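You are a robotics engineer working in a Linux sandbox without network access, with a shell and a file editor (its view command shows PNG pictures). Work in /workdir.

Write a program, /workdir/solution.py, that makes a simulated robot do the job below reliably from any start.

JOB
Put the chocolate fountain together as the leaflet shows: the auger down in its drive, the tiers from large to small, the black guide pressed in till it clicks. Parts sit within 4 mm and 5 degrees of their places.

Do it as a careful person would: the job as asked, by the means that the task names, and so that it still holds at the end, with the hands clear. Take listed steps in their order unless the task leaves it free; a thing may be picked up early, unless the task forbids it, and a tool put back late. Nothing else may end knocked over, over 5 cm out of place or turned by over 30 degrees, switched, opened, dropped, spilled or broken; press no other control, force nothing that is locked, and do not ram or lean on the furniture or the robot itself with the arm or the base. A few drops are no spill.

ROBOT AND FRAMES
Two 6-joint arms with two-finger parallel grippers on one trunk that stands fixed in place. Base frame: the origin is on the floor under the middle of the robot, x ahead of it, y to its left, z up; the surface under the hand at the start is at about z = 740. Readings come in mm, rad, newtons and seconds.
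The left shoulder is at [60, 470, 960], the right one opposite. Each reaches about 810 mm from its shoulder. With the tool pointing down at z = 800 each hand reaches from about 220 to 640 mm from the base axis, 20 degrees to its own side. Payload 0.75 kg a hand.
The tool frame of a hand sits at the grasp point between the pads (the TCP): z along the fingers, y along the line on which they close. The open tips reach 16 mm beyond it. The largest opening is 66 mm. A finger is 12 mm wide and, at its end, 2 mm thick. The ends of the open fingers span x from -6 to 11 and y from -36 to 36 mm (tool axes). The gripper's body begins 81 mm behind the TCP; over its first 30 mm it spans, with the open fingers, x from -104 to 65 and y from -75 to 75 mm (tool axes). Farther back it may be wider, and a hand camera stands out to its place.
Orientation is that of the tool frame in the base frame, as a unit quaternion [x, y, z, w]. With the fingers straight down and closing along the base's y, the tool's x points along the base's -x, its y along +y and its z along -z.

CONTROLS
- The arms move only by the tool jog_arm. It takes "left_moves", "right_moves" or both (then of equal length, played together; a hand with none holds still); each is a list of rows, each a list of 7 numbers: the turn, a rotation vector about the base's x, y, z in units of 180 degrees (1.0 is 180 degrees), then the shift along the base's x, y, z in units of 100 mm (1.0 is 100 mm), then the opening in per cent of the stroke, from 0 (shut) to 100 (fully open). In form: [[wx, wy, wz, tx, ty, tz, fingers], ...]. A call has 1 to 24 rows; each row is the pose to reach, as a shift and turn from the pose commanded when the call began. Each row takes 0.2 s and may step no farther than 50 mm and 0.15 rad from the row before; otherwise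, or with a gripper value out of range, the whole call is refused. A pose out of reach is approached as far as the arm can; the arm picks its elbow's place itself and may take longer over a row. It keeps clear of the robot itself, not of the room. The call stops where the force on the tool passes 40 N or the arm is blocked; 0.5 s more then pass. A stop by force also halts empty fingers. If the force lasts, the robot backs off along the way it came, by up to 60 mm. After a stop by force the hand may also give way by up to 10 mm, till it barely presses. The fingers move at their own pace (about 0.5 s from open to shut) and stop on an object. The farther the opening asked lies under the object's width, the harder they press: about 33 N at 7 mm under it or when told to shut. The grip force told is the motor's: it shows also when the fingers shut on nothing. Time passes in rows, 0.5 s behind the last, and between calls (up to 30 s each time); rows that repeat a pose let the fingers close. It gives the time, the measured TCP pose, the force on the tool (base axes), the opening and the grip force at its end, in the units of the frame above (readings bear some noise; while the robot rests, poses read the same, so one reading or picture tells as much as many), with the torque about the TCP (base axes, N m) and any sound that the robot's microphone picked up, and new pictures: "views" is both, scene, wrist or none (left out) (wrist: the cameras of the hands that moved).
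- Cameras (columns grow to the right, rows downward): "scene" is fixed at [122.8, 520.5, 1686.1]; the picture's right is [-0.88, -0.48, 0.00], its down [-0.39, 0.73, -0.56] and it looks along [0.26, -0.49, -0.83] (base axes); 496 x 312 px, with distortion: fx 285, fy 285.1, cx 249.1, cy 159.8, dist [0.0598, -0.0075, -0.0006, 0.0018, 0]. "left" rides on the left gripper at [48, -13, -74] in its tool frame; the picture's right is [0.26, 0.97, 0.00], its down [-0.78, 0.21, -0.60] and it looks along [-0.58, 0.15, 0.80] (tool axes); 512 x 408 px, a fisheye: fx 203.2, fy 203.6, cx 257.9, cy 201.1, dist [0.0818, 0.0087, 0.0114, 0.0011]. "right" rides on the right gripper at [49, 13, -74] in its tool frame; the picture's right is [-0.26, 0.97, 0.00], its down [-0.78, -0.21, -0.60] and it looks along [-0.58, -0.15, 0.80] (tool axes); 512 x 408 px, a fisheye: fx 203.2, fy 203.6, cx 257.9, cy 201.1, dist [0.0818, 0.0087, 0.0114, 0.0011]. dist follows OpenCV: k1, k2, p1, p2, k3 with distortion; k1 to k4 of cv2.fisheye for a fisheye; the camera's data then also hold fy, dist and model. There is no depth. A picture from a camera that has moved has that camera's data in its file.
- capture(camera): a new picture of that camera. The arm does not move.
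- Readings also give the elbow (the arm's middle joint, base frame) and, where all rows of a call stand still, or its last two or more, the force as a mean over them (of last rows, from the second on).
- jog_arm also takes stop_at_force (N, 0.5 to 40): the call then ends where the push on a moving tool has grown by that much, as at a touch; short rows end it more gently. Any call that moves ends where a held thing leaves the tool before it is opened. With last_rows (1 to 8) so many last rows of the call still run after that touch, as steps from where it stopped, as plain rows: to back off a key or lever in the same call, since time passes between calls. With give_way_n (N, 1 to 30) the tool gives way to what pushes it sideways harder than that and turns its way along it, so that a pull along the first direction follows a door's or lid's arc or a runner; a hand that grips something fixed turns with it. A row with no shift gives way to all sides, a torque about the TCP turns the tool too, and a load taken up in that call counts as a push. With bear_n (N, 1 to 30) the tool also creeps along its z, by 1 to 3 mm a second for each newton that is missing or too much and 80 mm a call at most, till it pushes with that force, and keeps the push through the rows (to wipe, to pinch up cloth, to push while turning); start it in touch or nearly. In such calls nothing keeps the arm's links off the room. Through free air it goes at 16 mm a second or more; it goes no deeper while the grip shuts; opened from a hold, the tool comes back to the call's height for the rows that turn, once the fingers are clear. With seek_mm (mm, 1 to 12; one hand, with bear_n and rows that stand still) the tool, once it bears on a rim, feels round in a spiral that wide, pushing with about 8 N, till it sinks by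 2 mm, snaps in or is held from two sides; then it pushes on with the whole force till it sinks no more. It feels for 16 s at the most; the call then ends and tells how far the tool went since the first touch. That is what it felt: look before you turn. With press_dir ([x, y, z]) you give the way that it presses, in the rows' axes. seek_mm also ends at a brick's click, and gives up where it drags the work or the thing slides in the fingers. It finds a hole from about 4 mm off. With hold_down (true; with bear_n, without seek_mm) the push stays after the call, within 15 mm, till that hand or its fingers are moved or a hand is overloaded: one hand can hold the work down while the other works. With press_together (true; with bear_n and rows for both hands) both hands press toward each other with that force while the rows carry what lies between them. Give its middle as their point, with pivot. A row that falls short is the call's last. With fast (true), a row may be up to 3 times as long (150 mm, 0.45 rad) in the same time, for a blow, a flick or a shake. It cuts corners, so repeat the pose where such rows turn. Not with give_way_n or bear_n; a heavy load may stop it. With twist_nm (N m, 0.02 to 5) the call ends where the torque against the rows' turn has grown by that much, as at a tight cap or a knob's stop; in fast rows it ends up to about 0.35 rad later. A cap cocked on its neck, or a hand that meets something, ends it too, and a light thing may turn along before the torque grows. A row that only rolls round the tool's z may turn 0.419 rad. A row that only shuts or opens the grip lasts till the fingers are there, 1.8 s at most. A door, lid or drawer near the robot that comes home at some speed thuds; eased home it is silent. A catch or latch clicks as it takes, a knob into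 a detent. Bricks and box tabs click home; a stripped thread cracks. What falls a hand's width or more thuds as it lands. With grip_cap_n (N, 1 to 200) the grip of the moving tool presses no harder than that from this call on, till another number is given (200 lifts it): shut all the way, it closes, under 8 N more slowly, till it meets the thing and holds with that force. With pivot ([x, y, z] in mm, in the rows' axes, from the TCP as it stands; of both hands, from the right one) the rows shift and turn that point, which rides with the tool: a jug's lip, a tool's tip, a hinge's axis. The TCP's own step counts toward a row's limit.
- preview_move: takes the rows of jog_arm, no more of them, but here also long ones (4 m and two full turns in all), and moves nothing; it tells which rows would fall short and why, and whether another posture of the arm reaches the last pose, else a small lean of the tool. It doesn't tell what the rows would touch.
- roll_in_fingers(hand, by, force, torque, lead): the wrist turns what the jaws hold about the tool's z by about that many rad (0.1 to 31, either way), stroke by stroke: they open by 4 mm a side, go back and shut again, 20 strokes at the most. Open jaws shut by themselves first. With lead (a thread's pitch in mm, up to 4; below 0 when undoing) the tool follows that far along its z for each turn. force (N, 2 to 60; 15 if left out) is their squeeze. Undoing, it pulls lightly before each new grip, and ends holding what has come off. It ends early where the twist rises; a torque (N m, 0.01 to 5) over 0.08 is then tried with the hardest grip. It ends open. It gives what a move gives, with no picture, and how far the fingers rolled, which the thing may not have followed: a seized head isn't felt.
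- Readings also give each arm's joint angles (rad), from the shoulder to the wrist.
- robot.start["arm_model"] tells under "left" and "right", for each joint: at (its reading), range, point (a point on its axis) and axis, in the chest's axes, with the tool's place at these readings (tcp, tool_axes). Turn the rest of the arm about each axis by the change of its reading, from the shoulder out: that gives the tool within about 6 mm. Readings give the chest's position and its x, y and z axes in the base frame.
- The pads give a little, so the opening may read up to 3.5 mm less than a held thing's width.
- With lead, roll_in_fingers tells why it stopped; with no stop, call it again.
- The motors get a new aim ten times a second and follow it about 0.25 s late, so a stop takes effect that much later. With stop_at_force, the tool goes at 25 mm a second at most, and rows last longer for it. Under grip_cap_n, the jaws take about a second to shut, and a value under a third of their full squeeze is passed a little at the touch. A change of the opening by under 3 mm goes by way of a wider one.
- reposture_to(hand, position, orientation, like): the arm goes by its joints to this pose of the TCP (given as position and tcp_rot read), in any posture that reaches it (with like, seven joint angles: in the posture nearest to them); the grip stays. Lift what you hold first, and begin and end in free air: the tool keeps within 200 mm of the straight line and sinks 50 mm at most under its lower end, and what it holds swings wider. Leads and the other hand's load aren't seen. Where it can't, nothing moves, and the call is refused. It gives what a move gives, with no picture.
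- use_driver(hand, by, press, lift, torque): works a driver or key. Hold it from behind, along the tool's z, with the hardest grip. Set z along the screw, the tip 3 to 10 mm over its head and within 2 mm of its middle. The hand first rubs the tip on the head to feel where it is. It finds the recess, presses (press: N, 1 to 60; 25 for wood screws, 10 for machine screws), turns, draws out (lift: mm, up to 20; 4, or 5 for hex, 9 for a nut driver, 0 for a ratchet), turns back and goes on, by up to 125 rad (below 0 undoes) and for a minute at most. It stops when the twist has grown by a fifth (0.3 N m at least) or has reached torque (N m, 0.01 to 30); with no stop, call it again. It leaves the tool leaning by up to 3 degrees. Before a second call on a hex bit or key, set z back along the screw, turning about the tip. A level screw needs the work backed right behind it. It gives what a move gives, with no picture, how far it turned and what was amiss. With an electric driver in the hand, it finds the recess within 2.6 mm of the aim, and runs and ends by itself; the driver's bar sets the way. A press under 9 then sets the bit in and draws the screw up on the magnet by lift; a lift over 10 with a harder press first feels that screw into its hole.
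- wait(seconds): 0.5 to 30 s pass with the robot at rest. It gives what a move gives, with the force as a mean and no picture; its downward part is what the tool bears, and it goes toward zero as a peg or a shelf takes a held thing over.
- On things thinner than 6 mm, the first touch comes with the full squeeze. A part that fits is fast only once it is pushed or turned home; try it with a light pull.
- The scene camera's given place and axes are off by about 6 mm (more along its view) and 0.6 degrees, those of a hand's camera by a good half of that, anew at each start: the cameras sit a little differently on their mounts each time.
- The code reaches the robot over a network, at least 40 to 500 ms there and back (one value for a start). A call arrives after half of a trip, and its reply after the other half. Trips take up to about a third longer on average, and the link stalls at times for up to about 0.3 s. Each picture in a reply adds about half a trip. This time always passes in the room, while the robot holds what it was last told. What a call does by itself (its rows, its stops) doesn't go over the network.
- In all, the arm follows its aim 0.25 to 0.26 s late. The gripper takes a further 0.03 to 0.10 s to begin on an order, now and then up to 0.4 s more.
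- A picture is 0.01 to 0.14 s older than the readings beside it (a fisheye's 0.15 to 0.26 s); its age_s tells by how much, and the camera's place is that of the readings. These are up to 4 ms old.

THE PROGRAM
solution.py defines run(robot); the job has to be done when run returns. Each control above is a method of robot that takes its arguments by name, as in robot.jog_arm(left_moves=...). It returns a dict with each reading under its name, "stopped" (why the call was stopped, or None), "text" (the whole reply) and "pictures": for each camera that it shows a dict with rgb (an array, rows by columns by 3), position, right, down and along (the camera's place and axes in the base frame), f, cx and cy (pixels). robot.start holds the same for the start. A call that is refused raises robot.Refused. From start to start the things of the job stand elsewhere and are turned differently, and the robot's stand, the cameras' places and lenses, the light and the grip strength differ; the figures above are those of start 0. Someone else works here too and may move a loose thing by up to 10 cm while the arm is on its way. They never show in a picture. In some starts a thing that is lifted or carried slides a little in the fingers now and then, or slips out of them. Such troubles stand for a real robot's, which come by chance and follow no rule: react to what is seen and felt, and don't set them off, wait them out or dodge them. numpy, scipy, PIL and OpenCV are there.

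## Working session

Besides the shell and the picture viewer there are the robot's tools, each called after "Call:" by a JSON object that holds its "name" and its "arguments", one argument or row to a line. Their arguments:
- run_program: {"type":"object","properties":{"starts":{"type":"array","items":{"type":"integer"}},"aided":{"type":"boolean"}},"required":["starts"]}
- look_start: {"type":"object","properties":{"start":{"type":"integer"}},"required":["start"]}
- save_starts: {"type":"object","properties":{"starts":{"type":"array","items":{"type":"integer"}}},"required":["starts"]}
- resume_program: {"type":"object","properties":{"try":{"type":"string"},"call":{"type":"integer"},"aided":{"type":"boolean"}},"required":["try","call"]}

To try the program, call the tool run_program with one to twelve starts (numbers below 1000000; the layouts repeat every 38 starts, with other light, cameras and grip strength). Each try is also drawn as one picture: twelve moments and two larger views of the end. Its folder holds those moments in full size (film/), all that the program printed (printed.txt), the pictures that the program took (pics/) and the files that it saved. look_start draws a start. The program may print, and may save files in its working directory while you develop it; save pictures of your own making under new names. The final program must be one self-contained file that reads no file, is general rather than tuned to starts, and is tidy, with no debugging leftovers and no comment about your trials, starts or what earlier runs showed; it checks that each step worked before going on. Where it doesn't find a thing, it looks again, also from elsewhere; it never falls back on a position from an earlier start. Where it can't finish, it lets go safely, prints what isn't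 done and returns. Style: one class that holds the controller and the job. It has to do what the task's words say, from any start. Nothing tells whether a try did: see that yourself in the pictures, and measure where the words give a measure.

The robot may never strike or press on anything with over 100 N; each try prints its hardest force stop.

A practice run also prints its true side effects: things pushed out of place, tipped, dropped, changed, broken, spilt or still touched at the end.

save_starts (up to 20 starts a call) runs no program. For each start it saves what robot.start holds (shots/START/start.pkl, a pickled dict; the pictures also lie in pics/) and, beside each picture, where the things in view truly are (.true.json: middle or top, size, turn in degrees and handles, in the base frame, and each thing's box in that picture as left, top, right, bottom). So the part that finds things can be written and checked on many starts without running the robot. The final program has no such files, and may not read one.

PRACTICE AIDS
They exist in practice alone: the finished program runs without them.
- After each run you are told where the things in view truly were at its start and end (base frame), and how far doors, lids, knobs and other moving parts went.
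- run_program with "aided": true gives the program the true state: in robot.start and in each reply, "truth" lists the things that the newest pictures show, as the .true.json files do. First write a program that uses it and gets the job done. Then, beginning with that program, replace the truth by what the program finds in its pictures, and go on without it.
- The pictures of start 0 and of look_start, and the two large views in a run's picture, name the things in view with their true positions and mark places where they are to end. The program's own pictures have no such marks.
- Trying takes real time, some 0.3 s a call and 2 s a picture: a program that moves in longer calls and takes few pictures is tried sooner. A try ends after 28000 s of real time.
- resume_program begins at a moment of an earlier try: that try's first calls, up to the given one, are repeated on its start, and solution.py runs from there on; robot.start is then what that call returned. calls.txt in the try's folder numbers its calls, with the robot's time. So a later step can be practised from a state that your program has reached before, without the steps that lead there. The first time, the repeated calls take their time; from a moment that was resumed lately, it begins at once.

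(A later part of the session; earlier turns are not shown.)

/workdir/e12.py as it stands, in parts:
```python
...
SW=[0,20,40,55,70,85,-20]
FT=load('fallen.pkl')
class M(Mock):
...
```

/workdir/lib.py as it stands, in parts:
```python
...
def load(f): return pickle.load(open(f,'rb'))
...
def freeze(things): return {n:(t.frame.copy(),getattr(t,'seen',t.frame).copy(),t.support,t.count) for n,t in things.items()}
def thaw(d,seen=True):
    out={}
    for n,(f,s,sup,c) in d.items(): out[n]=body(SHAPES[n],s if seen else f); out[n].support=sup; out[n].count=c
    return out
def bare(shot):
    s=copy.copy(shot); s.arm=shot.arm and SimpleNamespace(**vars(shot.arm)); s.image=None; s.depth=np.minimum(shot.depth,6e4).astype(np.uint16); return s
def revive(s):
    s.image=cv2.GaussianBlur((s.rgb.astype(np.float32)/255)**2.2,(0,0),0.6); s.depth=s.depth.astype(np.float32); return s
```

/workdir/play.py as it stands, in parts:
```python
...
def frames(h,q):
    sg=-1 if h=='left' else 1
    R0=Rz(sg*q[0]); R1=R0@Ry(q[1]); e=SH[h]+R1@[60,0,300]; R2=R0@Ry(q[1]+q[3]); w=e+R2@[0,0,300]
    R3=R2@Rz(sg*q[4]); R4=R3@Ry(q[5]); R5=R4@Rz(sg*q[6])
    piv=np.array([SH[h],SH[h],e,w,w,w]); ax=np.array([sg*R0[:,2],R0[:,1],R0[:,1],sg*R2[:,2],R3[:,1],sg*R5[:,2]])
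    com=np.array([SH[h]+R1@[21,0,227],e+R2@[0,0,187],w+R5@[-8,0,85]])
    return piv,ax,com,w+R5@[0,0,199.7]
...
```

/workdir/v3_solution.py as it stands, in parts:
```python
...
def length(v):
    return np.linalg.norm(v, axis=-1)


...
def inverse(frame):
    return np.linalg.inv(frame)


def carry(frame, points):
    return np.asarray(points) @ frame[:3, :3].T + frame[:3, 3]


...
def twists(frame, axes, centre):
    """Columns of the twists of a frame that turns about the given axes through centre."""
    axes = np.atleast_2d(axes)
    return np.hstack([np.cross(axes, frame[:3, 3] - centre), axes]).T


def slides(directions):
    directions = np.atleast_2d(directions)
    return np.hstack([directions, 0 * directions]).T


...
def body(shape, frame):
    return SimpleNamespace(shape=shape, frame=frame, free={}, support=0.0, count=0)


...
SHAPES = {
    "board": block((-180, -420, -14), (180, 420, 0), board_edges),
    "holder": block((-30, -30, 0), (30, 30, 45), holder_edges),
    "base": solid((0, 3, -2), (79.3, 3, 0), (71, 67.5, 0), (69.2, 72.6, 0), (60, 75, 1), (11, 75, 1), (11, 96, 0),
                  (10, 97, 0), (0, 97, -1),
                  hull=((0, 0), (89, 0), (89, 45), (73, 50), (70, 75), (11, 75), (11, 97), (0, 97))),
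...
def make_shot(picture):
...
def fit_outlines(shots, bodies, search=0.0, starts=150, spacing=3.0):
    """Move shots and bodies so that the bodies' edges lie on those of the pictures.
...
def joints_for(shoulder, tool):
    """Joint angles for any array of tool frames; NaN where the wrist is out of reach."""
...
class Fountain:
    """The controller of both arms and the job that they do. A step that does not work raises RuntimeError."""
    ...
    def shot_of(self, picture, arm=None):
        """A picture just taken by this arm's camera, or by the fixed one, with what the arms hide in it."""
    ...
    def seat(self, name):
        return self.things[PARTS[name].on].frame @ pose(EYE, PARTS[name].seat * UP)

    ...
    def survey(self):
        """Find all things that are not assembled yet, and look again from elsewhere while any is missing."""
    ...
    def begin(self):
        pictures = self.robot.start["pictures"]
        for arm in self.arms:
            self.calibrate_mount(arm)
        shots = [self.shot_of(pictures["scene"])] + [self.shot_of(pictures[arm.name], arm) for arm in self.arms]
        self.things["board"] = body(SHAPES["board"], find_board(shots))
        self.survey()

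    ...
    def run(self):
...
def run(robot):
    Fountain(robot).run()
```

```bash
cd /workdir && cat src/d_arm.py | head -70 && cat dev.py && ls runs/039_start604/pics/*.png | xargs -n1 basename | tr '\n' ' ' && grep capture runs/039_start604/calls.txt | awk '{printf "%s:%d ", $1,$2}'
```

```text
# ---------------------------------------------------------------- the arms

UPPER_ARM, FOREARM, HAND = np.array([59.55, 0, 300]), 300.0, 199.7
JOINT_LOW = np.array([-2.9, -1.7, 0.4, -2.9, 0.2, -2.9])
JOINT_HIGH = np.array([2.9, 1.19, 3.0, 2.9, 2.1, 2.9])
LEVERS = np.array([600, 600, 450, 200, 220, 120])
JOINT_DOUBT = np.array([0.003, 0.004, 0.004, 0.008, 0.008, 0.008])
COMPLIANCE = np.array([4, 5.4, 4, 20, 3.4, 20]) * 1e-6
STROKE = 66.0


def spin(axis, angles):
    return turn(np.multiply.outer(angles, EYE[axis]).reshape(-1, 3)).reshape(np.shape(angles) + (3, 3))


def attitude(azimuth, pitch, roll=0.0):
    """The tool pitched up from straight down towards the azimuth, then rolled about its own z."""
    return spin(2, azimuth) @ spin(1, np.pi - np.asarray(pitch)) @ spin(2, roll)


def chain(shoulder, q):
    """Elbow, wrist, joint axes and tool frame for any array of joint angles."""
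    q = np.asarray(q)
    waist = spin(2, q[..., 0])
    elbow = shoulder + waist @ spin(1, q[..., 1]) @ UPPER_ARM
    fore = waist @ spin(1, q[..., 1] + q[..., 2]) @ spin(2, q[..., 3])
    wrist = elbow + FOREARM * fore[..., 2]
    hand = fore @ spin(1, q[..., 4]) @ spin(2, q[..., 5])
    axes = np.stack([waist[..., 2], waist[..., 1], waist[..., 1], fore[..., 2], fore[..., 1], hand[..., 2]], -2)
    return SimpleNamespace(elbow=elbow, wrist=wrist, axes=axes, tool=pose(hand, wrist + HAND * hand[..., 2]),
                           pivots=np.stack([shoulder + 0 * elbow] * 2 + [elbow] + [wrist] * 3, -2))


def joints_for(shoulder, tool):
    """Joint angles for any array of tool frames; NaN where the wrist is out of reach."""
    d = tool[..., :3, 3] - HAND * tool[..., :3, 2] - shoulder
    upper, bend = np.linalg.norm(UPPER_ARM), np.arctan2(UPPER_ARM[0], UPPER_ARM[2])
    c = ((d * d).sum(-1) - upper ** 2 - FOREARM ** 2) / (2 * upper * FOREARM)
    waist, elbow = np.arctan2(d[..., 1], d[..., 0]), np.arccos(np.clip(c, -1, 1))
    lift = (np.arctan2(np.hypot(d[..., 0], d[..., 1]), d[..., 2])
            - np.arctan2(FOREARM * np.sin(elbow), upper + FOREARM * np.cos(elbow)))
    m = np.swapaxes(spin(2, waist) @ spin(1, lift + elbow), -1, -2) @ tool[..., :3, :3]
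    q = np.stack([waist, lift - bend, elbow + bend, np.arctan2(m[..., 1, 2], m[..., 0, 2]),
                  np.arccos(np.clip(m[..., 2, 2], -1, 1)), np.arctan2(m[..., 2, 1], -m[..., 2, 0])], -1)
    return np.where((np.abs(c) < 1)[..., None], q, np.nan)


def joint_room(q):
    """How far the joints are from their nearest limit; negative where they cannot be taken."""
    return np.nan_to_num(np.minimum(q - JOINT_LOW, JOINT_HIGH - q).min(-1), nan=-1.0)


def joint_twists(links, point):
    """How a frame at this point moves with each joint, as columns."""
    return np.hstack([np.cross(links.axes, point - links.pivots), links.axes]).T


def joint_slack(shoulder, q):
    """How far each joint sags under its load, and how far its command must lead to make it slip."""
    links = chain(shoulder, q)
    centres = np.stack([shoulder + 0.75 * (links.elbow - shoulder), links.elbow + 0.62 * (links.wrist - links.elbow),
                        links.wrist + links.tool[..., :3, :3] @ [-8, 0, 85]], -2)
    weights = np.array([[1, 1, 1]] * 2 + [[0, 1, 1]] + [[0, 0, 1]] * 3) * [7.75, 7.26, 7.06]
    moments = weights @ centres - weights.sum(1)[:, None] * links.pivots
    torque = (np.cross(moments, -UP) * links.axes).sum(-1) / 1000
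    sag = [0, 4.5, 7, 0, 2, 0] + torque * [0, 3, 0, 10, 0, 0]
    play = [2.3, 10, 6, 2.5, 4.5, 3.5] + np.abs(torque) * [0, 1.6, 0, 0, 0, 0]
    return sag / 1000, play / 1000
from lib import *
import traceback
Trouble=RuntimeError
LOG=open('log.txt','a') if '/runs/' in os.getcwd() else None
def log(*a):
    if LOG: print(*a,file=LOG,flush=True)
class Counted:
    def __init__(s,robot): s.r=robot; s.n=0; s.start=robot.start; s.Refused=robot.Refused; s.last=robot.start; s.truth={}
    def __getattr__(s,k):
        def call(**kw):
            s.n+=1; o=getattr(s.r,k)(**kw); s.last=o
            if o.get('truth'): s.truth.update({NAMES[t['name']]:t for t in (o['truth']['things'] if isinstance(o['truth'],dict) else o['truth'])})
            extra={a:b for a,b in o.items() if a not in('text','pictures','truth','stopped','t','taken','stops so far') and not a.startswith(('left_','right_','chest','stopped')) and 'joints allow' not in a}
            if extra or o.get('stopped'): log('  [%d %s t=%s]'%(s.n,k,o.get('t')),o.get('stopped'),str(extra)[:300])
            return o
        return call
def traced(name,show):
    def f(s,*a,**k):
        log(f'{name} #{s.robot.n} ',show(s,*a,**k)); return getattr(Fountain,name)(s,*a,**k)
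    return f
class Dev(Fountain):
    n=0
    def __init__(s,robot,state=None):
        if state is None: super().__init__(Counted(robot))
        else:
            d=load(state); s.robot=Counted(robot); s.robot.n=d['n']; s.__dict__.update(d['rest']); s.things=thaw(d['things'],False); s.note(s.robot.r.wait(seconds=.5)); s.robot.n+=1
    def mark(s,tag):
        pickle.dump(dict(n=s.robot.n,rest={k:v for k,v in s.__dict__.items() if k not in('robot','things')},things=freeze(s.things)),open(f'state_{tag}.pkl','wb')); log('mark',tag,s.robot.n)
    def keep(s,shots,tag='',before=None):
        pickle.dump(dict(tag=tag,shots=[bare(x) for x in shots],things=freeze(s.things),arms=s.arms,before=before,truth=dict(s.robot.truth)),open('look%03d.pkl'%s.n,'wb')); s.n+=1
    def measure(s,shots,doubts,*a,**k):
        snap=dict(things=freeze(s.things),arms=copy.deepcopy(s.arms),args=(doubts,a,k))
        before={n:s.things[n].frame if all(x.held!=n for x in s.arms) else [s.tool(x)@x.grip for x in s.arms if x.held==n][0] for n in doubts}
        r=super().measure(shots,doubts,*a,**k); s.keep(shots,list(doubts),snap)
        if doubts: log('  look',s.n-1,*[f"{n} {s.things[n].support:.2f}/{s.things[n].count} d{twist_between(before[n],s.things[n].frame)[:3]} tilt{np.degrees(s.things[n].frame[:2,2])}" for n in list(doubts)[:2]])
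        return r
    pick=traced('pick',lambda s,arm,name,tool:f"{name} {arm.name} pitch {np.degrees(np.arccos(-tool[2,2])):.0f} az {np.degrees(np.arctan2(tool[1,2],tool[0,2])):.0f} at {s.things[name].frame[:3,3]}")
    pass_on=traced('pass_on',lambda s,arm:arm.name)
    fit=traced('fit',lambda s,arm,ways:f"{arm.held} {arm.name} width {arm.width}")
    thread=traced('thread',lambda s,arm,gate:gate)
    let_go=traced('let_go',lambda s,arm:f"{arm.held} {arm.width}")
    def drive(s,arm,path,learn=True,*a,**k):
        r=super().drive(arm,path,learn,*a,**k)
        if arm.held and not learn and length(s.miss(arm)[:2])<15: log('    ->',len(path),s.miss(arm),'F',arm.force,'w',arm.width)
        return r
    def watch(s,arm,points,*a,**k):
        ok=super().watch(arm,points,*a,**k); log('  watch',ok,(s.tool(arm)@arm.mount)[:3,3]-points.mean(0)); return ok
    def look_round(s,*a):
        shots=super().look_round(*a); s.nsurvey=getattr(s,'nsurvey',0)+1
        pickle.dump(dict(shots=[bare(x) for x in shots],arms=s.arms,things=freeze(s.things),done=s.done,scene=s.scene,truth=dict(s.robot.truth)),open(f'survey{s.nsurvey}.pkl','wb')); return shots
    def survey(s):
        super().survey(); T={n:true_frame(n,t) for n,t in (s.robot.truth or truth(start_number())).items() if n in SHAPES}
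        log('SURVEY',s.nsurvey,'keyed',s.keyed,'yaw %.1f'%(57*twist_between(T['base'],s.things['base'].frame)[5]) if 'base' in s.things else '','missing',[n for n in SHAPES if n not in s.things],*[f"{n[:4]} {length(t.frame[:3,3]-T[n][:3,3]):.0f}:{t.support:.2f}" for n,t in s.things.items() if n in T])
    def advance(s,name):
        try: return super().advance(name)
        except Trouble as e: log('TROUBLE',name,e); raise
    def inspect(s,name):
        ok=super().inspect(name); M=inverse(s.seat(name))@s.things[name].seen; log('  INSPECT',name,name in s.done,M[:3,3],'tilt %.1f sup %.2f/%d'%(np.degrees(np.arccos(min(1,M[2,2]))),s.things[name].support,s.things[name].count)); return ok
    def recover(s,name):
        log('recover',name,s.robot.n)
        try: return super().recover(name)
        except Trouble as e: log('TROUBLE',name,'(recover)',e); raise
    def install(s,name):
        try: ok=super().install(name)
        except BaseException as e: log(traceback.format_exc()); log('TROUBLE',name,'CRASH',repr(e)); print('CRASH',name,repr(e)); ok=False
        if not ok: log('TROUBLE',name,'FAILED'); s.mark('fail'); return ok
        t=s.robot.truth.get(name,{}); log('SEATED',name,{k:t.get(k) for k in('centre','tilt','foot_top_z','yaw')})
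        s.mark(name); log('wall',round(time.time()-T0),'cpu',round(time.process_time())); return ok
T0=time.time()
000_left.png 000_right.png 000_scene.png 005_left.png 010_right.png 011_scene.png 015_left.png 019_right.png 020_scene.png 024_left.png 028_right.png 029_scene.png 033_left.png 037_right.png 038_scene.png 042_left.png 046_right.png 047_scene.png 051_left.png 055_right.png 056_scene.png 060_left.png 064_right.png 065_scene.png 068_left.png 072_right.png 073_scene.png 076_left.png 080_right.png 081_scene.png 088_left.png 091_left.png 098_left.png 104_left.png 105_right.png 109_left.png 110_right.png 121_left.png 122_right.png 128_left.png 129_right.png 136_left.png 139_right.png 140_scene.png 143_left.png 146_right.png 147_scene.png 150_left.png 153_right.png 154_scene.png 158_left.png 161_right.png 162_scene.png 165_left.png 168_right.png 169_scene.png 172_left.png 175_right.png 176_scene.png 179_left.png 183_right.png 184_scene.png 187_left.png 190_right.png 191_scene.png 194_left.png 197_right.png 198_scene.png 203_left.png 206_right.png 207_scene.png 210_left.png 213_right.png 214_scene.png 217_left.png 220_right.png 221_scene.png 224_left.png 227_right.png 228_scene.png 231_left.png 234_right.png 235_scene.png 238_left.png 241_right.png 242_scene.png 245_left.png 248_right.png 249_scene.png 252_left.png 255_right.png 256_scene.png 259_left.png 262_right.png 263_scene.png 268_left.png 271_right.png 272_scene.png 275_left.png 278_right.png 279_scene.png 282_left.png 285_right.png 286_scene.png 289_left.png 292_right.png 293_scene.png 296_left.png 299_right.png 300_scene.png 303_left.png 306_right.png 307_scene.png 310_left.png 313_right.png 314_scene.png 317_left.png 320_right.png 321_scene.png 324_left.png 327_right.png 328_scene.png 333_left.png 336_right.png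 337_scene.png 340_left.png 343_right.png 344_scene.png 347_left.png 350_right.png 351_scene.png 354_left.png 357_right.png 358_scene.png 361_left.png 364_right.png 365_scene.png 368_left.png 371_right.png 372_scene.png 375_left.png 378_right.png 379_scene.png 382_left.png 385_right.png 386_scene.png 389_left.png 392_right.png 393_scene.png 397_left.png 400_right.png 401_scene.png 404_left.png 407_right.png 408_scene.png 411_left.png 414_right.png 415_scene.png 418_left.png 421_right.png 422_scene.png 425_left.png 428_right.png 429_scene.png 432_left.png 435_right.png 436_scene.png 439_left.png 442_right.png 443_scene.png 446_left.png 449_right.png 450_scene.png 453_left.png 456_right.png 457_scene.png 461_right.png 466_right.png 475_right.png 477_left.png 478_scene.png 481_right.png 483_left.png 484_scene.png 488_left.png 489_right.png 493_left.png 494_right.png 502_left.png 504_right.png 505_scene.png 510_left.png 511_right.png 517_left.png 518_right.png 528_left.png 529_right.png 534_left.png 535_right.png 541_right.png 546_right.png 552_right.png 556_left.png 557_right.png 561_left.png 569_left.png 570_right.png 575_left.png 588_left.png 589_right.png 593_left.png 612_left.png 613_right.png 620_left.png 621_right.png 626_left.png 627_right.png 633_right.png 636_right.png 642_right.png 649_left.png 650_right.png 659_left.png 660_right.png 673_left.png 674_right.png 686_left.png 687_right.png 692_left.png 693_right.png 699_right.png 702_right.png 708_right.png 713_left.png 714_right.png 720_left.png 721_right.png 727_left.png 728_right.png 735_left.png 736_right.png 742_left.png 743_right.png 748_left.png 753_left.png 759_left.png 764_left.png 765_right.png 772_left.png 773_right.png 781_left.png 782_right.png 787_left.png 788_right.png 792_left.png 795_left.png 801_left.png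 806_left.png 807_right.png 813_left.png 814_right.png 819_left.png 820_right.png 825_left.png 826_right.png 832_left.png 835_left.png 841_left.png 847_left.png 848_right.png 856_left.png 857_right.png 866_left.png 867_right.png 873_left.png 874_right.png 879_left.png 880_right.png 4:7 8:14 9:14 12:20 15:26 16:26 19:31 22:37 23:38 26:57 29:63 30:63 33:69 36:75 37:75 40:82 43:87 44:88 47:103 50:109 51:109 54:115 57:120 58:121 61:126 64:132 65:133 70:176 73:180 79:190 84:204 85:205 88:209 89:209 99:226 100:226 105:234 106:234 112:249 115:256 116:256 119:262 122:268 123:268 126:274 129:279 130:280 133:297 136:303 137:303 140:308 143:313 144:314 147:319 150:325 151:325 154:337 157:343 158:344 161:350 164:354 165:355 168:360 171:365 172:366 176:404 179:410 180:410 183:416 186:422 187:422 190:427 193:433 194:433 197:447 200:453 201:454 204:461 207:467 208:468 211:473 214:478 215:478 218:491 221:497 222:498 225:503 228:509 229:510 232:515 235:521 236:521 240:559 243:564 244:565 247:571 250:576 251:577 254:582 257:588 258:588 261:606 264:611 265:612 268:617 271:623 272:624 275:629 278:635 279:635 282:652 285:658 286:659 289:664 292:670 293:670 296:677 299:683 300:683 304:721 307:727 308:727 311:733 314:739 315:739 318:745 321:750 322:751 325:765 328:770 329:771 332:775 335:780 336:780 339:786 342:791 343:791 346:804 349:810 350:810 353:817 356:822 357:822 360:828 363:833 364:834 368:871 371:877 372:877 375:883 378:889 379:889 382:895 385:900 386:900 389:913 392:919 393:920 396:925 399:932 400:932 403:938 406:943 407:944 410:956 413:962 414:962 417:968 420:972 421:973 424:978 427:984 428:984 432:1028 437:1036 445:1053 447:1055 448:1055 451:1080 453:1082 454:1082 458:1094 459:1094 463:1100 464:1101 472:1113 474:1115 475:1116 480:1133 481:1134 487:1143 488:1144 498:1160 499:1160 504:1168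 505:1168 510:1181 515:1189 521:1199 525:1211 526:1212 530:1220 538:1232 539:1233 543:1242 556:1261 557:1261 561:1270 579:1308 580:1309 587:1320 588:1320 593:1327 594:1328 600:1348 603:1352 609:1362 615:1378 616:1379 625:1395 626:1396 639:1419 640:1419 652:1441 653:1441 658:1449 659:1449 664:1462 667:1467 673:1477 678:1492 679:1492 685:1503 686:1504 692:1514 693:1514 700:1529 701:1529 706:1537 707:1537 712:1551 717:1559 723:1569 728:1584 729:1585 736:1598 737:1598 744:1614 745:1614 750:1622 751:1622 755:1634 758:1639 764:1649 769:1664 770:1664 776:1675 777:1675 782:1684 783:1684 788:1692 789:1692 794:1706 797:1711 803:1720 809:1737 810:1737 818:1749 819:1749 828:1764 829:1764 835:1774 836:1775 841:1782 842:1783 
```

```bash
cd /workdir && cat > rep.py <<'E'
# replay the surveys of an unaided run from its pictures
from lib import *
import glob,sys
def picture(f):
    d=json.load(open(f[:-4]+'.json')); d['rgb']=cv2.imread(f)[...,::-1].copy(); return d
class Stub:
    Refused=KeyError
    def __init__(s,S): s.start=S
class Rep(Fountain):
    def setup(s,run):
        st=int(run.split('start')[1]); S=load(f'/workdir/shots/{st}/start.pkl')
        S['pictures']={c:picture(f'{run}/pics/000_{c}.png') for c in ('left','right','scene')}
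        Fountain.__init__(s,Stub(S)); s.nominal={a.name:a.mount.copy() for a in s.arms}
        files=sorted(glob.glob(run+'/pics/*.png'))[3:]; kinds=[f.split('_')[-1][:-4] for f in files]
        s.rounds=[]; i=0
        while i<len(files):
            if kinds[i:i+9]==['left','right','scene']*3: s.rounds.append(files[i:i+9]); i+=9
            else: i+=1
        s.k=0; return s
    def shot_from(s,f):
        p=picture(f); kind=f.split('_')[-1][:-4]
        if kind=='scene': return s.shot_of(p)
        arm=[a for a in s.arms if a.name==kind][0]
        arm.read=joints_for(arm.shoulder,make_shot(p).frame@inverse(s.nominal[kind])); arm.width=66.
        shot=s.shot_of(p,arm); shot.file=f; return shot
    def look_round(s,stray=0):
        s.k+=1; return [s.shot_from(f) for f in s.rounds[s.k-1]]
def show(b): return '%.2f/%d %s tilt %.0f to %.0f'%(b.support,b.count,carry(b.frame,b.shape.middle),np.degrees(np.arccos(b.frame[2,2])),np.degrees(np.arctan2(b.frame[1,2],b.frame[0,2])))
E
cat > e19.py <<'E'
from rep import *
import lib
bg=lib.best_guess
def best_guess(shots,shape,frames,*a):
    b=bg(shots,shape,frames,*a); print('   best',show(b),'| tried',[tuple(np.rint(carry(F,shape.middle)).astype(int).tolist()) for F in frames[:6]],flush=True); return b
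lib.best_guess=best_guess
class R(Rep):
    def find_tipped(s,name,shots):
        print(' find_tipped',name,len(shots),name in s.things and show(s.things[name]))
        pickle.dump(dict(shots=[bare(x) for x in shots],things=freeze(s.things)),open(f'v/tip604_{s.k}_{name[:2]}.pkl','wb'))
        super().find_tipped(name,shots)
f=R.__new__(R).setup('runs/039_start604'); print(len(f.rounds))
f.begin()
# after the first survey the basin stands on the base
f.things['basin']=body(SHAPES['basin'],f.seat('basin')); f.done.append('basin')
while f.k<len(f.rounds):
    f.survey(); print('survey ends at round',f.k,'column' in f.things and show(f.things['column']),flush=True)
E
time python e19.py
```

```text
< truncated: earlier output is in /tmp/bash_jobs.1000/90a8254a13c9/stdout >
-375, 787), (365, -375, 787)]
 find_tipped middle tier 12 0.55/883 [ 507.2 -162.   772.4] tilt nan to 0
   best 0.56/905 [ 508.3 -162.4  772.4] tilt 3 to -16 | tried [(507, -158, 783), (507, -158, 783), (507, -170, 783), (507, -170, 783), (507, -158, 783), (507, -158, 783)]
 find_tipped small tier 12 0.54/712 [359.9 120.9 770.8] tilt nan to 0
   best 0.56/712 [359.9 121.8 771.2] tilt 3 to 76 | tried [(360, 129, 779), (360, 117, 779), (360, 117, 779), (360, 129, 779), (360, 129, 779), (360, 117, 779)]
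 find_tipped column 12 False
   best 0.65/45 [269.5 594.9 820.8] tilt 40 to -80 | tried [(672, -120, 765), (802, 229, 827), (672, -72, 765), (622, 167, 816), (802, 229, 827), (769, -204, 765)]
 find_tipped large tier 12 0.60/718 [ 366.5 -380.8  774.4] tilt 0 to 0
   best 0.60/714 [ 366.8 -380.8  774.4] tilt 1 to -12 | tried [(362, -375, 787), (362, -375, 787), (362, -375, 787), (362, -375, 787), (362, -375, 787), (362, -375, 787)]
 find_tipped middle tier 12 0.52/747 [ 505.4 -161.5  772.4] tilt 0 to 0
   best 0.49/877 [ 505.  -161.8  773.7] tilt 4 to 11 | tried [(505, -158, 783), (505, -170, 783), (505, -170, 783), (505, -158, 783), (505, -170, 783), (505, -158, 783)]
 find_tipped small tier 12 0.56/852 [358.6 121.2 770.8] tilt 0 to 0
   best 0.58/851 [358.5 121.6 772.4] tilt 3 to 45 | tried [(359, 117, 779), (359, 117, 779), (359, 129, 779), (359, 117, 779), (359, 129, 779), (359, 129, 779)]
survey ends at round 6 False
 find_tipped column 12 False
   best 0.48/927 [ 770.8 -208.7  762.5] tilt 91 to -10 | tried [(673, -121, 765), (758, -216, 802), (673, -61, 765), (769, -144, 827), (563, 263, 816), (770, -216, 765)]
 find_tipped large tier 12 0.57/687 [ 366.5 -380.5  774.4] tilt 0 to 0
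   best 0.57/686 [ 367.1 -380.8  774.2] tilt 1 to -2 | tried [(362, -375, 787), (362, -375, 787), (362, -375, 787), (362, -375, 787), (362, -375, 787), (362, -375, 787)]
 find_tipped middle tier 12 0.51/733 [ 505.8 -161.5  772.4] tilt 0 to 0
   best 0.50/795 [ 505.9 -162.3  774.9] tilt 5 to 12 | tried [(505, -170, 783), (505, -170, 783), (505, -158, 783), (505, -170, 783), (505, -158, 783), (505, -158, 783)]
 find_tipped small tier 12 0.58/730 [359.3 121.1 770.8] tilt 0 to 0
   best 0.60/733 [359.3 121.3 771.5] tilt 2 to 45 | tried [(360, 117, 779), (360, 129, 779), (360, 129, 779), (360, 117, 779), (360, 129, 779), (360, 117, 779)]
survey ends at round 9 False
 find_tipped column 12 False
   best 0.47/728 [ 773.8 -207.9  759.6] tilt 90 to -9 | tried [(673, -121, 765), (802, 229, 827), (673, -121, 765), (709, -108, 827), (770, -204, 765), (802, 229, 827)]
 find_tipped large tier 12 0.56/565 [ 367.1 -380.8  774.4] tilt 0 to 0
   best 0.57/573 [ 367.8 -381.4  774.4] tilt 2 to -34 | tried [(363, -375, 787), (363, -375, 787), (363, -375, 787), (363, -375, 787), (363, -375, 787), (363, -375, 787)]
 find_tipped middle tier 12 0.53/783 [ 506.5 -162.1  772.4] tilt 0 to 0
   best 0.48/901 [ 507.  -162.1  772.1] tilt 4 to 28 | tried [(505, -158, 783), (505, -158, 783), (505, -158, 783), (505, -170, 783), (505, -170, 783), (505, -158, 783)]
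 find_tipped small tier 12 0.56/765 [359.  121.4 770.8] tilt 0 to 0
   best 0.58/768 [358.8 121.  771.4] tilt 2 to 58 | tried [(359, 117, 779), (359, 117, 779), (359, 129, 779), (359, 117, 779), (359, 129, 779), (359, 117, 779)]
survey ends at round 12 False
 find_tipped column 12 False
   best 0.69/32 [ 290.7 -557.1  819.7] tilt 40 to 76 | tried [(673, -121, 765), (673, -73, 765), (802, 228, 827), (770, -216, 765), (770, -204, 765), (802, 228, 827)]
 find_tipped large tier 12 0.57/568 [ 367.4 -381.3  774.4] tilt 0 to 0
   best 0.57/567 [ 367.5 -381.1  774.9] tilt 1 to 3 | tried [(363, -375, 787), (363, -375, 787), (363, -375, 787), (363, -375, 787), (363, -375, 787), (363, -375, 787)]
 find_tipped middle tier 12 0.54/900 [ 506.7 -161.8  772.4] tilt 0 to 0
   best 0.52/994 [ 506.6 -162.1  773.6] tilt 3 to 16 | tried [(506, -170, 783), (505, -158, 783), (505, -158, 783), (506, -170, 783), (505, -158, 783), (505, -158, 783)]
Still running in the background as job /tmp/bash_jobs.1000/90a8254a13c9 (pid 12027)./workdir/rep.py:28: RuntimeWarning: invalid value encountered in arccos
  def show(b): return '%.2f/%d %s tilt %.0f to %.0f'%(b.support,b.count,carry(b.frame,b.shape.middle),np.degrees(np.arccos(b.frame[2,2])),np.degrees(np.arctan2(b.frame[1,2],b.frame[0,2])))
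```

```bash
cd /workdir && sleep 200; cat /tmp/bash_jobs.1000/90a8254a13c9/stdout | grep -A1 -E "column|survey ends" | cut -c1-220; ls runs | awk -F start '{ if ($2%38==7 || $2%38==34) print }' | tr '\n' ' '; cat src/h_handling.py | sed -n 1,175p
```

```text
 find_tipped column 12 False
   best 0.50/733 [ 772.7 -209.2  764.1] tilt 90 to -10 | tried [(675, -120, 765), (674, -60, 765), (803, 229, 827), (636, 155, 816), (771, -216, 765), (783, -144, 827)]
--
 find_tipped column 12 False
   best 0.65/45 [269.5 594.9 820.8] tilt 40 to -80 | tried [(672, -120, 765), (802, 229, 827), (672, -72, 765), (622, 167, 816), (802, 229, 827), (769, -204, 765)]
--
survey ends at round 6 False
 find_tipped column 12 False
   best 0.48/927 [ 770.8 -208.7  762.5] tilt 91 to -10 | tried [(673, -121, 765), (758, -216, 802), (673, -61, 765), (769, -144, 827), (563, 263, 816), (770, -216, 765)]
--
survey ends at round 9 False
 find_tipped column 12 False
   best 0.47/728 [ 773.8 -207.9  759.6] tilt 90 to -9 | tried [(673, -121, 765), (802, 229, 827), (673, -121, 765), (709, -108, 827), (770, -204, 765), (802, 229, 827)]
--
survey ends at round 12 False
 find_tipped column 12 False
   best 0.69/32 [ 290.7 -557.1  819.7] tilt 40 to 76 | tried [(673, -121, 765), (673, -73, 765), (802, 228, 827), (770, -216, 765), (770, -204, 765), (802, 228, 827)]
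--
survey ends at round 15 False
 find_tipped column 12 False
   best 0.51/616 [ 771.1 -208.4  763.4] tilt 91 to -9 | tried [(673, -121, 765), (673, -61, 765), (803, 228, 827), (770, -216, 765), (770, -204, 765), (758, -228, 802)]
--
survey ends at round 18 0.54/555 [ 771.1 -208.4  763.4] tilt 91 to -9
025_start7 029_start34 029_start45 029_start7 029_start72 031_start34 031_start45 031_start7 031_start72 032_start110 032_start121 032_start148 032_start159 032_start186 032_start224 032_start262 032_start34 032_start7 032_start83 033_start311 035_start338 037_start414 038_start349 038_start376 039_start501 039_start539 039_start604 
    # ------------------------------------------------------------ choosing postures

    def rate(self, arm, tools, width, load=None, skip=(), others=(), reserve=0.0):
        """The cost of sequences of tool frames (..., steps, 4, 4); infinite where they cannot be followed."""
        q = joints_for(arm.shoulder, tools)
        room = joint_room(q - reserve * np.array([0, 0, 1, 0, 0.3, 0])).min(-1)
        swing, gap = np.abs(np.diff(np.nan_to_num(q), axis=-2)).max((-1, -2)), np.zeros(room.shape)
        possible = (room > 0) & (swing < 0.8)
        if possible.any():
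            gap[possible] = self.clearance(arm, q[possible], width, load, skip, others).min(-1)
        cost = 0.1 / (np.clip(room, 0, 0.5) + 0.05) + 15 / np.clip(gap + 2, 1, 35) + swing
        return np.where(gap > 1.5, cost, np.inf)

    def place_costs(self, arm, name, frame, holds, rise, reserve=0.0):
        """Tool frames and costs, by hold and azimuth, for lowering a part to frame from `rise` above."""
        tools = frame @ pose(spin(2, AZIMUTHS)) @ holds[:, None]
        steps = [shifted(tools, height * UP) for height in np.linspace(rise, 0, 4)] + [backed(tools, 45)]
        width = min(PARTS[name].widths[0] + 14, STROKE)
        return tools, self.rate(arm, np.stack(steps, -3), width, skip=(name, "board"), reserve=reserve)

    def passage(self, start, end):
        """The cost of carrying a part from one posture to another: the forearm should not have to roll over."""
        roll = np.nan_to_num(np.abs(start - end)[..., 3])
        return 0.2 * roll + 4 * np.maximum(roll - 1.8, 0)

    def seat(self, name):
        return self.things[PARTS[name].on].frame @ pose(EYE, PARTS[name].seat * UP)

    def rise(self, name):
        """How far above its seat a part is clear of all that is already assembled."""
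        tops = [self.things[n].frame[2, 3] + SHAPES[n].height for n in self.done]
        return max(tops) + 20 - self.seat(name)[2, 3]

    def plan(self, arm, name, frame, others=()):
        """The cost and the tool frame of the best grasp of a part at frame, with a view to fitting it."""
        part = PARTS[name]
        grasps = frame @ pose(spin(2, AZIMUTHS)) @ part.holds[:, None]
        steps = np.stack([backed(grasps, 65), backed(grasps, 30), grasps, shifted(grasps, 50 * UP * (not others))], -3)
        skip = name, "board" if stands(frame) else "leaflet"
        taking = self.rate(arm, steps, part.opening, skip=skip, others=others, reserve=0.2)
        if not np.isfinite(taking).any():
            return np.inf, None
        places, fitting = self.place_costs(arm, name, self.seat(name), part.holds, self.rise(name), 0.22)
        fitting = fitting[:, None] + self.passage(joints_for(arm.shoulder, grasps)[:, :, None],
                                                  joints_for(arm.shoulder, places)[:, None])
        detour = DETOUR
        if name == "auger":
            fitting = np.where(np.cos(6 * (AZIMUTHS[:, None] - AZIMUTHS)) > 0.99, fitting, np.inf)
            detour = DETOUR * np.where(part.heights[:, None] > 190, 2, 1)
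        if name == "column":
            lever = np.abs(part.heights - COLUMN_BALANCE) * length(frame[:2, 2])
            taking += (lever / 5 - part.heights / 50)[:, None]
        costs = taking + np.minimum(fitting.min(-1), detour)
        return costs.min(), grasps[np.unravel_index(costs.argmin(), costs.shape)]

    def ways_to(self, arm, frame, rise, keyed=False):
        """The frames that the held part can be brought to by turning frame about its axis, with costs, best first."""
        tools, costs = self.place_costs(arm, arm.held, frame, inverse(arm.grip)[None], rise)
        costs = costs[0] + self.passage(self.joints(arm), joints_for(arm.shoulder, tools[0]))
        usable = np.isfinite(costs) & ((np.cos(6 * AZIMUTHS) > 0.99) | (not keyed))
        return [(costs[i], tools[0, i] @ arm.grip) for i in np.argsort(costs) if usable[i]]

    def board_places(self, name, arms):
        """Free places on the board for a part to stand, near to these arms."""
        board = self.things["board"].frame
        spots = carry(board, [(x, y, 0) for x in range(-140, 141, 10) for y in range(-380, 381, 10)])
        others = [thing for other, thing in self.things.items() if other not in ("board", name)]
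        gaps = np.min([thing.shape.gap(local(thing.frame, spots + UP * height))
                       for thing in others for height in (5, 40, 110)], 0) - SHAPES[name].radius
        reach = np.max([length(spots - arm.shoulder) for arm in arms], 0)
        costs, places = np.where(gaps > 12, reach - 2 * np.minimum(gaps, 50), np.inf), []
        while len(places) < 10 and np.isfinite(costs).any():
            places.append(pose(EYE, spots[costs.argmin()]))
            costs[length(spots - places[-1][:3, 3]) < 40] = np.inf
        return places

    def viewpoints(self, arm, points, others=None, across=None):
        """The postures from which the arm's camera best shows these points, if given across a direction."""
        count, middle = 2500, points.mean(0)
        towards = np.arctan2(*(middle - arm.shoulder)[1::-1]) + self.random.normal(size=count) * 0.6
        dip, distance = self.random.uniform(0.1, 0.9, count), self.random.uniform(130, 380, count)
        sight = attitude(towards, np.pi / 2 - dip, self.random.uniform(-2, 2, count))
        eyes = middle - distance[:, None] * sight[..., 2]
        rotations = sight @ spin(1, self.random.uniform(0, 0.3, count))
        q = joints_for(arm.shoulder, pose(rotations, eyes - rotations @ arm.mount[:3, 3]))
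        cost = distance / 100 + 2 * np.abs(dip - 0.45) + 0.001 * length((q - self.joints(arm)) * LEVERS)
        if across is not None:
            cost += 3 * (np.cos(towards) * across[0] + np.sin(towards) * across[1]) ** 2
        rays = unit(np.einsum("nki,nij->nkj", points - eyes[:, None], rotations))
        framed = (np.abs(rays[..., 1]) < 0.6) & (rays[..., 0] > -0.33) & (rays[..., 0] < 0.15)
        cost = np.where(joint_room(q) > 0.03, cost + 4 * (1 - framed.mean(1)), np.inf)
        best = np.argsort(cost)[:250]
        best = best[np.isfinite(cost[best])]
        best = best[self.clearance(arm, q[best], STROKE, others=others) > 28] if len(best) else best
        other = self.other(arm)
        balls, radii = arm_balls(other, others[-1] if others else self.joints(other), other.width)
        for i in best:
            rays = points - eyes[i]
            along = np.clip((balls - eyes[i]) @ rays.T / length(rays) ** 2, 0, 1)
            blocked = (length(eyes[i] + along[..., None] * rays - balls[:, None]) < radii[:, None]).any(0)
            cost[i] += 4 * blocked.mean()
        return [q[i] for i in best[np.argsort(cost[best])][:4]]

    def travel_to_any(self, arm, postures):
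        """Go to the first of the postures that there is a free way to, and tell which it was."""
        for number, q in enumerate(postures):
            corners = self.route(arm, q)
            if corners is not None:
                step = 42 if arm.held is None else 32
                self.drive(arm, np.vstack([a + (b - a) * eased(length((b - a) * LEVERS) / step)
                                           for a, b in zip(corners, corners[1:])]))
                return number
        return None

    def travel(self, arm, *tools):
        number = self.travel_to_any(arm, joints_for(arm.shoulder, np.array(tools)))
        if number is None:
            raise RuntimeError(f"no free way for the {arm.name} arm")
        return number

    def watch(self, arm, points, others=None, across=None):
        arm.opening = STROKE
        return self.travel_to_any(arm, self.viewpoints(arm, points, others, across)) is not None

    def park(self, arm):
        rest = pose(attitude(-0.4 * arm.side, 0.45), arm.shoulder + [270, -70 * arm.side, 170])
        if length(rest[:3, 3] - self.tool(arm)[:3, 3]) > 40:
            self.travel(arm, rest)

    # ------------------------------------------------------------ taking and passing on

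    def span(self, arm, name):
        """How wide a part is where the arm grips it."""
        part = PARTS[name]
        return part.widths[np.abs(part.heights - local(arm.grip, part.pinch)[2]).argmin()]

    def grips(self, arm, name):
        span = self.span(arm, name)
        return arm.width > 0.8 and abs(arm.width + 1.3 - span) < 0.15 * span + 3.5

    def pick(self, arm, name, tool):
        """Take a part with this grasp, from the board or from the other hand; put it back if it slides far."""
        part, thing, other = PARTS[name], self.things[name], self.other(arm)
        hold = inverse(thing.frame) @ tool
        if other.held is None:
            self.park(other)
        arm.opening = part.opening
        self.travel(arm, backed(tool, 65))
        for distance in (28, 0):
            shots = self.photograph(arm, *[other] * bool(other.held))
            if distance and not other.held:
                self.spot(name, shots, 3)
            lean = 0.002 if stands(thing.frame) and not other.held else 0.02
            self.confirm(name, shots, {name: (1 if other.held else 2, 1, lean)}, 14 if distance and other.held else 6)
            goal = backed(thing.frame @ hold, distance)
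            self.line(arm, goal, 8, True)
            self.settle(arm, goal, part.pinch, 1.5)
        origin, arm.grip = thing.frame, inverse(self.tool(arm)) @ thing.frame
        self.set_fingers(arm, 0)
        self.set_fingers(arm, 0)
        if not self.grips(arm, name):
            raise RuntimeError(f"the fingers closed to {arm.width:.0f} mm on the {name}")
        arm.held = name
        if other.held:
            self.let_go(other)
        else:
            self.lift(arm, 65 if name == "auger" else 50)
            if name == "column" and not stands(origin):
                self.draw_out(arm)
        self.follow(arm, (2, 1.5, 0.015 if name == "auger" else 0.05), 16)
        slid = (local(arm.grip, part.pinch) - carry(hold, part.pinch))[2]
        if name == "column" and slid > 11 and stands(origin) and origin[2, 3] < BOARD_TOP + 10:
            self.put_on_board(arm, [origin])
```

```bash
cd /workdir && cat > e20.py <<'E'
# candidates of find_tipped (true and false) on recorded runs
from rep import *
import lib
FT=load('fallen.pkl')
def guesses_of(shots,shape,frames,doubts,search):
    (across, along, lean), guesses = doubts, [body(shape, frame) for frame in frames]
    for shot in shots: shot.free = {}
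    for guess in guesses:
        axes, middle = guess.frame[:3, :3].T, carry(guess.frame, shape.middle)
        guess.free = {0: np.c_[slides(axes) * [across, across, along], lean * twists(guess.frame, axes[:2], middle)]}
        fit_outlines(shots, [guess], search)
    return guesses
def report(tag,st,G,things):
    T=FT[st%38]; m=carry(T,SHAPES['column'].middle)
    rows=[(length(carry(g.frame,g.shape.middle)-m),np.degrees(np.arccos(min(1,g.frame[:3,2]@T[:3,2]))),g.support,g.count) for g in G]
    good=[r for r in rows if r[0]<22 and r[1]<12]; bad=[r for r in rows if r not in good]
    key=lambda r:-(r[2]-.3)*np.sqrt(r[3]); f=lambda R:' '.join('%.2f/%d(%.0fmm,%.0f)'%(r[2],r[3],r[0],r[1]) for r in sorted(R,key=key)[:3])
    sup={n:t.support for n,t in things.items()}
    print(tag,'median %.2f'%np.median(list(sup.values())),'| true',f(good[:]),'| false',f(bad),flush=True)
    pickle.dump((rows,sup),open(f'v/cand_{tag}.pkl','wb'))
class R(Rep):
    def find_tipped(s,name,shots):
        if name!='column': return
        pickle.dump(dict(shots=[bare(x) for x in shots],things=freeze(s.things)),open(f'v/tip{s.st}_{s.k}_co.pkl','wb'))
        def bg(*a):
            G=guesses_of(*a); report(f'{s.st}_{s.k}',s.st,G,s.things); return G[0]
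        lib.best_guess=bg; Fountain.find_tipped(s,name,shots)
for a in sys.argv[1:]:
    f=R.__new__(R)
    if a.endswith('.pkl'):
        d=load(a); f.things=thaw(d['things'],False); f.st,f.k=map(int,re.findall(r'\d+',a)[:2]); f.find_tipped('column',[revive(x) for x in d['shots']])
    else:
        f.st=int(a.split('start')[1]); f.setup('runs/'+a); f.begin()
E
python - <<'E'
from lib import *
a,b=load('shots/34/start.pkl'),load('shots/604/start.pkl')
for k in a:
    if k not in('pictures','arm_model','text'): print(k,a[k],b.get(k))
print({k:(carry(v,SHAPES['column'].middle),v[:3,2]) for k,v in load('fallen.pkl').items()})
E
```

```text
stopped None None
t 0.0 0.0
left_position [331.4, 123.7, 995.7] [282.6, 64.9, 1055.1]
left_tcp_rot [0.0, 1.0, 0.004, -0.004] [0.001, 1.0, 0.005, -0.003]
left_wrist_force [0.8, 0.1, 0.1] [-0.2, 0.2, 0.9]
left_wrist_torque [0.05, 0.0, -0.03] [0.01, -0.01, 0.01]
left_gripper_width 66.0 66.0
left_finger_force 0.0 0.1
left_joint angles [0.906, 0.297, 0.0, 1.388, 0.002, 1.471, 0.904] [1.068, 0.384, 0.0, 1.056, 0.002, 1.716, 1.066]
left_elbow [149.1, 356.1, 1229.9] [141.0, 323.0, 1216.0]
right_position [307.8, -175.0, 1100.3] [361.6, -209.9, 1047.1]
right_tcp_rot [-0.001, 1.0, -0.004, -0.003] [-0.001, 1.0, -0.003, -0.005]
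right_wrist_force [0.3, 0.5, -0.7] [0.6, 1.2, 0.7]
right_wrist_torque [-0.01, 0.02, 0.02] [0.0, 0.02, -0.03]
right_gripper_width 66.0 66.0
right_finger_force 0.1 0.1
right_joint angles [0.873, 0.108, 0.0, 1.3, 0.0, 1.745, 0.869] [0.71, 0.14, 0.0, 1.438, 0.002, 1.578, 0.709]
right_elbow [118.9, -400.0, 1252.2] [136.0, -404.1, 1248.9]
chest position [0.1, -0.0, 960.1] [0.1, 0.0, 960.0]
chest axes [[1.0, 0.0004, 0.0], [-0.0004, 1.0, 0.0], [0.0, 0.0, 1.0]] [[1.0, 0.0, 0.0], [0.0, 1.0, 0.0], [0.0, 0.0, 1.0]]
{7: (array([ 720.4, -131.4,  818.9]), array([ 0.8, -0. ,  0.6])), 34: (array([ 774. , -206.2,  763.7]), array([ 1. , -0.2, -0. ]))}
```

Call:
{"name": "save_starts", "arguments": {
  "starts": [110,121,148,159,186,224,262,83,311,338,414,349,376,501,539]
}}

```text
shots/110: start.pkl, pics/000_scene.true.json, pics/000_right.true.json, pics/000_left.true.json
shots/121: start.pkl, pics/000_scene.true.json, pics/000_right.true.json, pics/000_left.true.json
shots/148: start.pkl, pics/000_scene.true.json, pics/000_right.true.json, pics/000_left.true.json
shots/159: start.pkl, pics/000_scene.true.json, pics/000_right.true.json, pics/000_left.true.json
shots/186: start.pkl, pics/000_scene.true.json, pics/000_right.true.json, pics/000_left.true.json
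shots/224: start.pkl, pics/000_scene.true.json, pics/000_right.true.json, pics/000_left.true.json
shots/262: start.pkl, pics/000_scene.true.json, pics/000_right.true.json, pics/000_left.true.json
shots/83: start.pkl, pics/000_scene.true.json, pics/000_right.true.json, pics/000_left.true.json
shots/311: start.pkl, pics/000_scene.true.json, pics/000_right.true.json, pics/000_left.true.json
shots/338: start.pkl, pics/000_scene.true.json, pics/000_right.true.json, pics/000_left.true.json
shots/414: start.pkl, pics/000_scene.true.json, pics/000_right.true.json, pics/000_left.true.json
shots/349: start.pkl, pics/000_scene.true.json, pics/000_right.true.json, pics/000_left.true.json
shots/376: start.pkl, pics/000_scene.true.json, pics/000_right.true.json, pics/000_left.true.json
shots/501: start.pkl, pics/000_scene.true.json, pics/000_right.true.json, pics/000_left.true.json
shots/539: start.pkl, pics/000_scene.true.json, pics/000_right.true.json, pics/000_left.true.json
```

```bash
cd /workdir && export OMP_NUM_THREADS=1 OPENBLAS_NUM_THREADS=1 && (python e20.py v/tip604_*_co.pkl 032_start110 032_start186 032_start224 032_start262 032_start34 033_start311 > v/c1.txt 2>&1 &  python e20.py 035_start338 037_start414 038_start376 038_start349 039_start501 039_start539 032_start148 032_start121 032_start159 032_start83 > v/c2.txt 2>&1; wait); cat v/c1.txt v/c2.txt
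```

```text
Still running in the background as job /tmp/bash_jobs.1000/d22e95c4520b (pid 12246).
```

```bash
cd /workdir && cat v/c1.txt v/c2.txt
```

```text
604_12 median 0.61 | true 0.47/728(4mm,0) 0.47/728(4mm,0) | false 0.43/782(443mm,61) 0.43/782(443mm,61) 0.42/802(443mm,62)
604_15 median 0.64 | true 0.45/711(4mm,1) 0.45/711(4mm,1) | false 0.42/875(443mm,62) 0.41/868(443mm,61) 0.41/869(442mm,61)
604_18 median 0.62 | true 0.51/616(4mm,1) 0.51/616(4mm,1) | false 0.43/664(5mm,174) 0.42/665(4mm,173) 0.40/818(444mm,60)
604_3 median 0.69 | true 0.50/733(3mm,0) 0.49/733(4mm,0) | false 0.44/833(4mm,173) 0.42/972(134mm,85) 0.42/797(444mm,58)
604_6 median 0.64 | true 0.45/893(4mm,0) | false 0.39/1014(5mm,173) 0.39/767(441mm,60) 0.39/766(442mm,60)
604_9 median 0.62 | true 0.48/927(4mm,1) 0.48/927(4mm,1) | false 0.40/1051(5mm,172) 0.43/637(443mm,63) 0.40/1064(6mm,176)
110_3 median 0.76 | true 0.59/716(3mm,0) 0.59/716(3mm,0) | false 0.51/808(4mm,173) 0.46/968(135mm,85) 0.43/1009(159mm,110)
186_3 median 0.75 | true 0.56/668(1mm,0) 0.56/667(0mm,1) | false 0.49/786(447mm,57) 0.46/821(445mm,59) 0.44/927(137mm,84)
224_3 median 0.78 | true 0.60/695(1mm,1) 0.60/694(1mm,0) | false 0.51/776(3mm,174) 0.48/926(138mm,84) 0.49/774(5mm,175)
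262_3 median 0.72 | true 0.52/683(1mm,1) 0.52/682(1mm,1) | false 0.48/772(3mm,173) 0.45/790(446mm,55) 0.44/909(130mm,83)
34_3 median 0.75 | true 0.57/690(1mm,0) 0.57/689(1mm,0) | false 0.47/941(135mm,85) 0.48/777(1mm,173) 0.42/795(448mm,56)
311_3 median 0.75 | true 0.66/806(3mm,2) 0.66/807(4mm,2) 0.66/803(4mm,1) | false 0.49/728(53mm,21) 0.49/696(56mm,22) 0.47/641(73mm,11)
338_3 median 0.71 | true 0.61/712(3mm,0) 0.61/710(3mm,0) | false 0.50/799(5mm,174) 0.49/807(1mm,174) 0.46/923(136mm,84)
414_3 median 0.74 | true 0.57/750(2mm,0) 0.57/748(2mm,0) | false 0.48/824(5mm,175) 0.45/959(135mm,85) 0.44/786(447mm,60)
376_3 median 0.72 | true 0.59/696(2mm,0) 0.59/696(2mm,0) | false 0.50/772(3mm,174) 0.46/776(447mm,55) 0.46/777(446mm,56)
349_3 median 0.76 | true 0.66/827(4mm,1) 0.66/829(3mm,1) 0.66/830(3mm,1) | false 0.43/903(78mm,144) 0.44/757(69mm,34) 0.45/698(72mm,9)
501_3 median 0.75 | true 0.68/861(3mm,1) 0.67/857(3mm,0) 0.67/859(3mm,1) | false 0.45/797(58mm,25) 0.42/782(56mm,15) 0.41/764(62mm,17)
539_3 median 0.75 | true 0.68/820(2mm,1) 0.68/820(3mm,1) 0.68/819(2mm,1) | false 0.48/764(57mm,24) 0.48/717(74mm,12) 0.45/739(60mm,18)
148_3 median 0.74 | true 0.53/694(3mm,0) 0.53/698(3mm,0) | false 0.48/772(6mm,175) 0.44/938(134mm,84) 0.43/773(444mm,58)
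121_3 median 0.75 | true 0.68/834(5mm,1) 0.68/834(5mm,1) 0.68/837(5mm,1) | false 0.48/732(48mm,5) 0.46/789(61mm,33) 0.47/693(62mm,15)
159_3 median 0.72 | true 0.64/806(4mm,1) 0.64/805(4mm,1) 0.64/807(4mm,1) | false 0.44/660(73mm,9) 0.42/679(61mm,20) 0.42/586(73mm,13)
83_3 median 0.73 | true 0.61/819(5mm,0) 0.61/819(5mm,0) 0.61/818(5mm,1) | false 0.48/793(23mm,5) 0.42/1050(644mm,55) 0.43/724(59mm,30)
```

```bash
cd /workdir && python - <<'E'
from lib import *
import glob
for p in sorted(glob.glob('v/cand_*.pkl')):
    rows,sup=load(p); bound=np.clip(.66*np.median(list(sup.values())),.42,.5)
    b=max(rows,key=lambda r:(r[3]>150,(r[2]-.4)*np.sqrt(r[3])))
    print(p[7:-4],'%.2f/%d %.0fmm %.0fdeg'%(b[2],b[3],b[0],b[1]),'bound %.2f'%bound,'OK' if b[2]>bound and b[0]<10 and b[1]<10 else 'NO', 'small:',[('%.2f'%r[2],r[3]) for r in rows if r[3]<500])
E
for r in runs/02[3-9]_* runs/03[0-589]_*; do grep -h "left the tool" $r/printed.txt 2>/dev/null | cut -d: -f1 | sed "s|^|$(basename $r) |"; done | awk '{print}' | sort | uniq -c; ls -d runs/02[3-9]_* runs/03[0-589]_* | wc -l
```

```text
110_3 0.59/716 3mm 0deg bound 0.50 OK small: []
121_3 0.68/834 5mm 1deg bound 0.49 OK small: []
148_3 0.53/694 3mm 0deg bound 0.49 OK small: []
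159_3 0.64/806 4mm 1deg bound 0.47 OK small: []
186_3 0.56/667 0mm 1deg bound 0.49 OK small: []
224_3 0.60/695 1mm 1deg bound 0.50 OK small: []
262_3 0.52/683 1mm 1deg bound 0.47 OK small: []
311_3 0.66/806 3mm 2deg bound 0.49 OK small: []
338_3 0.61/712 3mm 0deg bound 0.47 OK small: []
349_3 0.66/827 4mm 1deg bound 0.50 OK small: []
34_3 0.57/690 1mm 0deg bound 0.49 OK small: []
376_3 0.59/696 2mm 0deg bound 0.48 OK small: []
414_3 0.57/750 2mm 0deg bound 0.49 OK small: []
501_3 0.68/861 3mm 1deg bound 0.50 OK small: []
539_3 0.68/820 2mm 1deg bound 0.49 OK small: []
604_12 0.47/728 4mm 0deg bound 0.42 OK small: []
604_15 0.45/711 4mm 1deg bound 0.42 OK small: [('0.69', 32), ('0.39', 103), ('0.65', 34), ('0.42', 83)]
604_18 0.51/616 4mm 1deg bound 0.42 OK small: []
604_3 0.50/733 3mm 0deg bound 0.46 OK small: []
604_6 0.45/893 4mm 0deg bound 0.42 OK small: [('0.30', 476), ('0.65', 45), ('0.57', 49)]
604_9 0.48/927 4mm 1deg bound 0.42 OK small: [('0.29', 71), ('0.32', 82)]
83_3 0.61/819 5mm 0deg bound 0.48 OK small: []
      1 024_start10 basin
      1 024_start10 middle
      1 024_start8 large
      1 026_start17 crown
      1 026_start22 basin
      1 026_start25 small
      1 027_start28 middle
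      1 028_start41 middle
      1 028_start41 small
      1 028_start46 middle
      1 030_start55 large
      1 030_start58 middle
      1 033_start309 large
      1 034_start322 large
      1 034_start325 crown
      1 034_start325 small
      1 035_start335 column
      1 035_start339 middle
      1 038_start368 middle tier
      1 038_start368 small tier
      2 039_start591 middle tier
161
```

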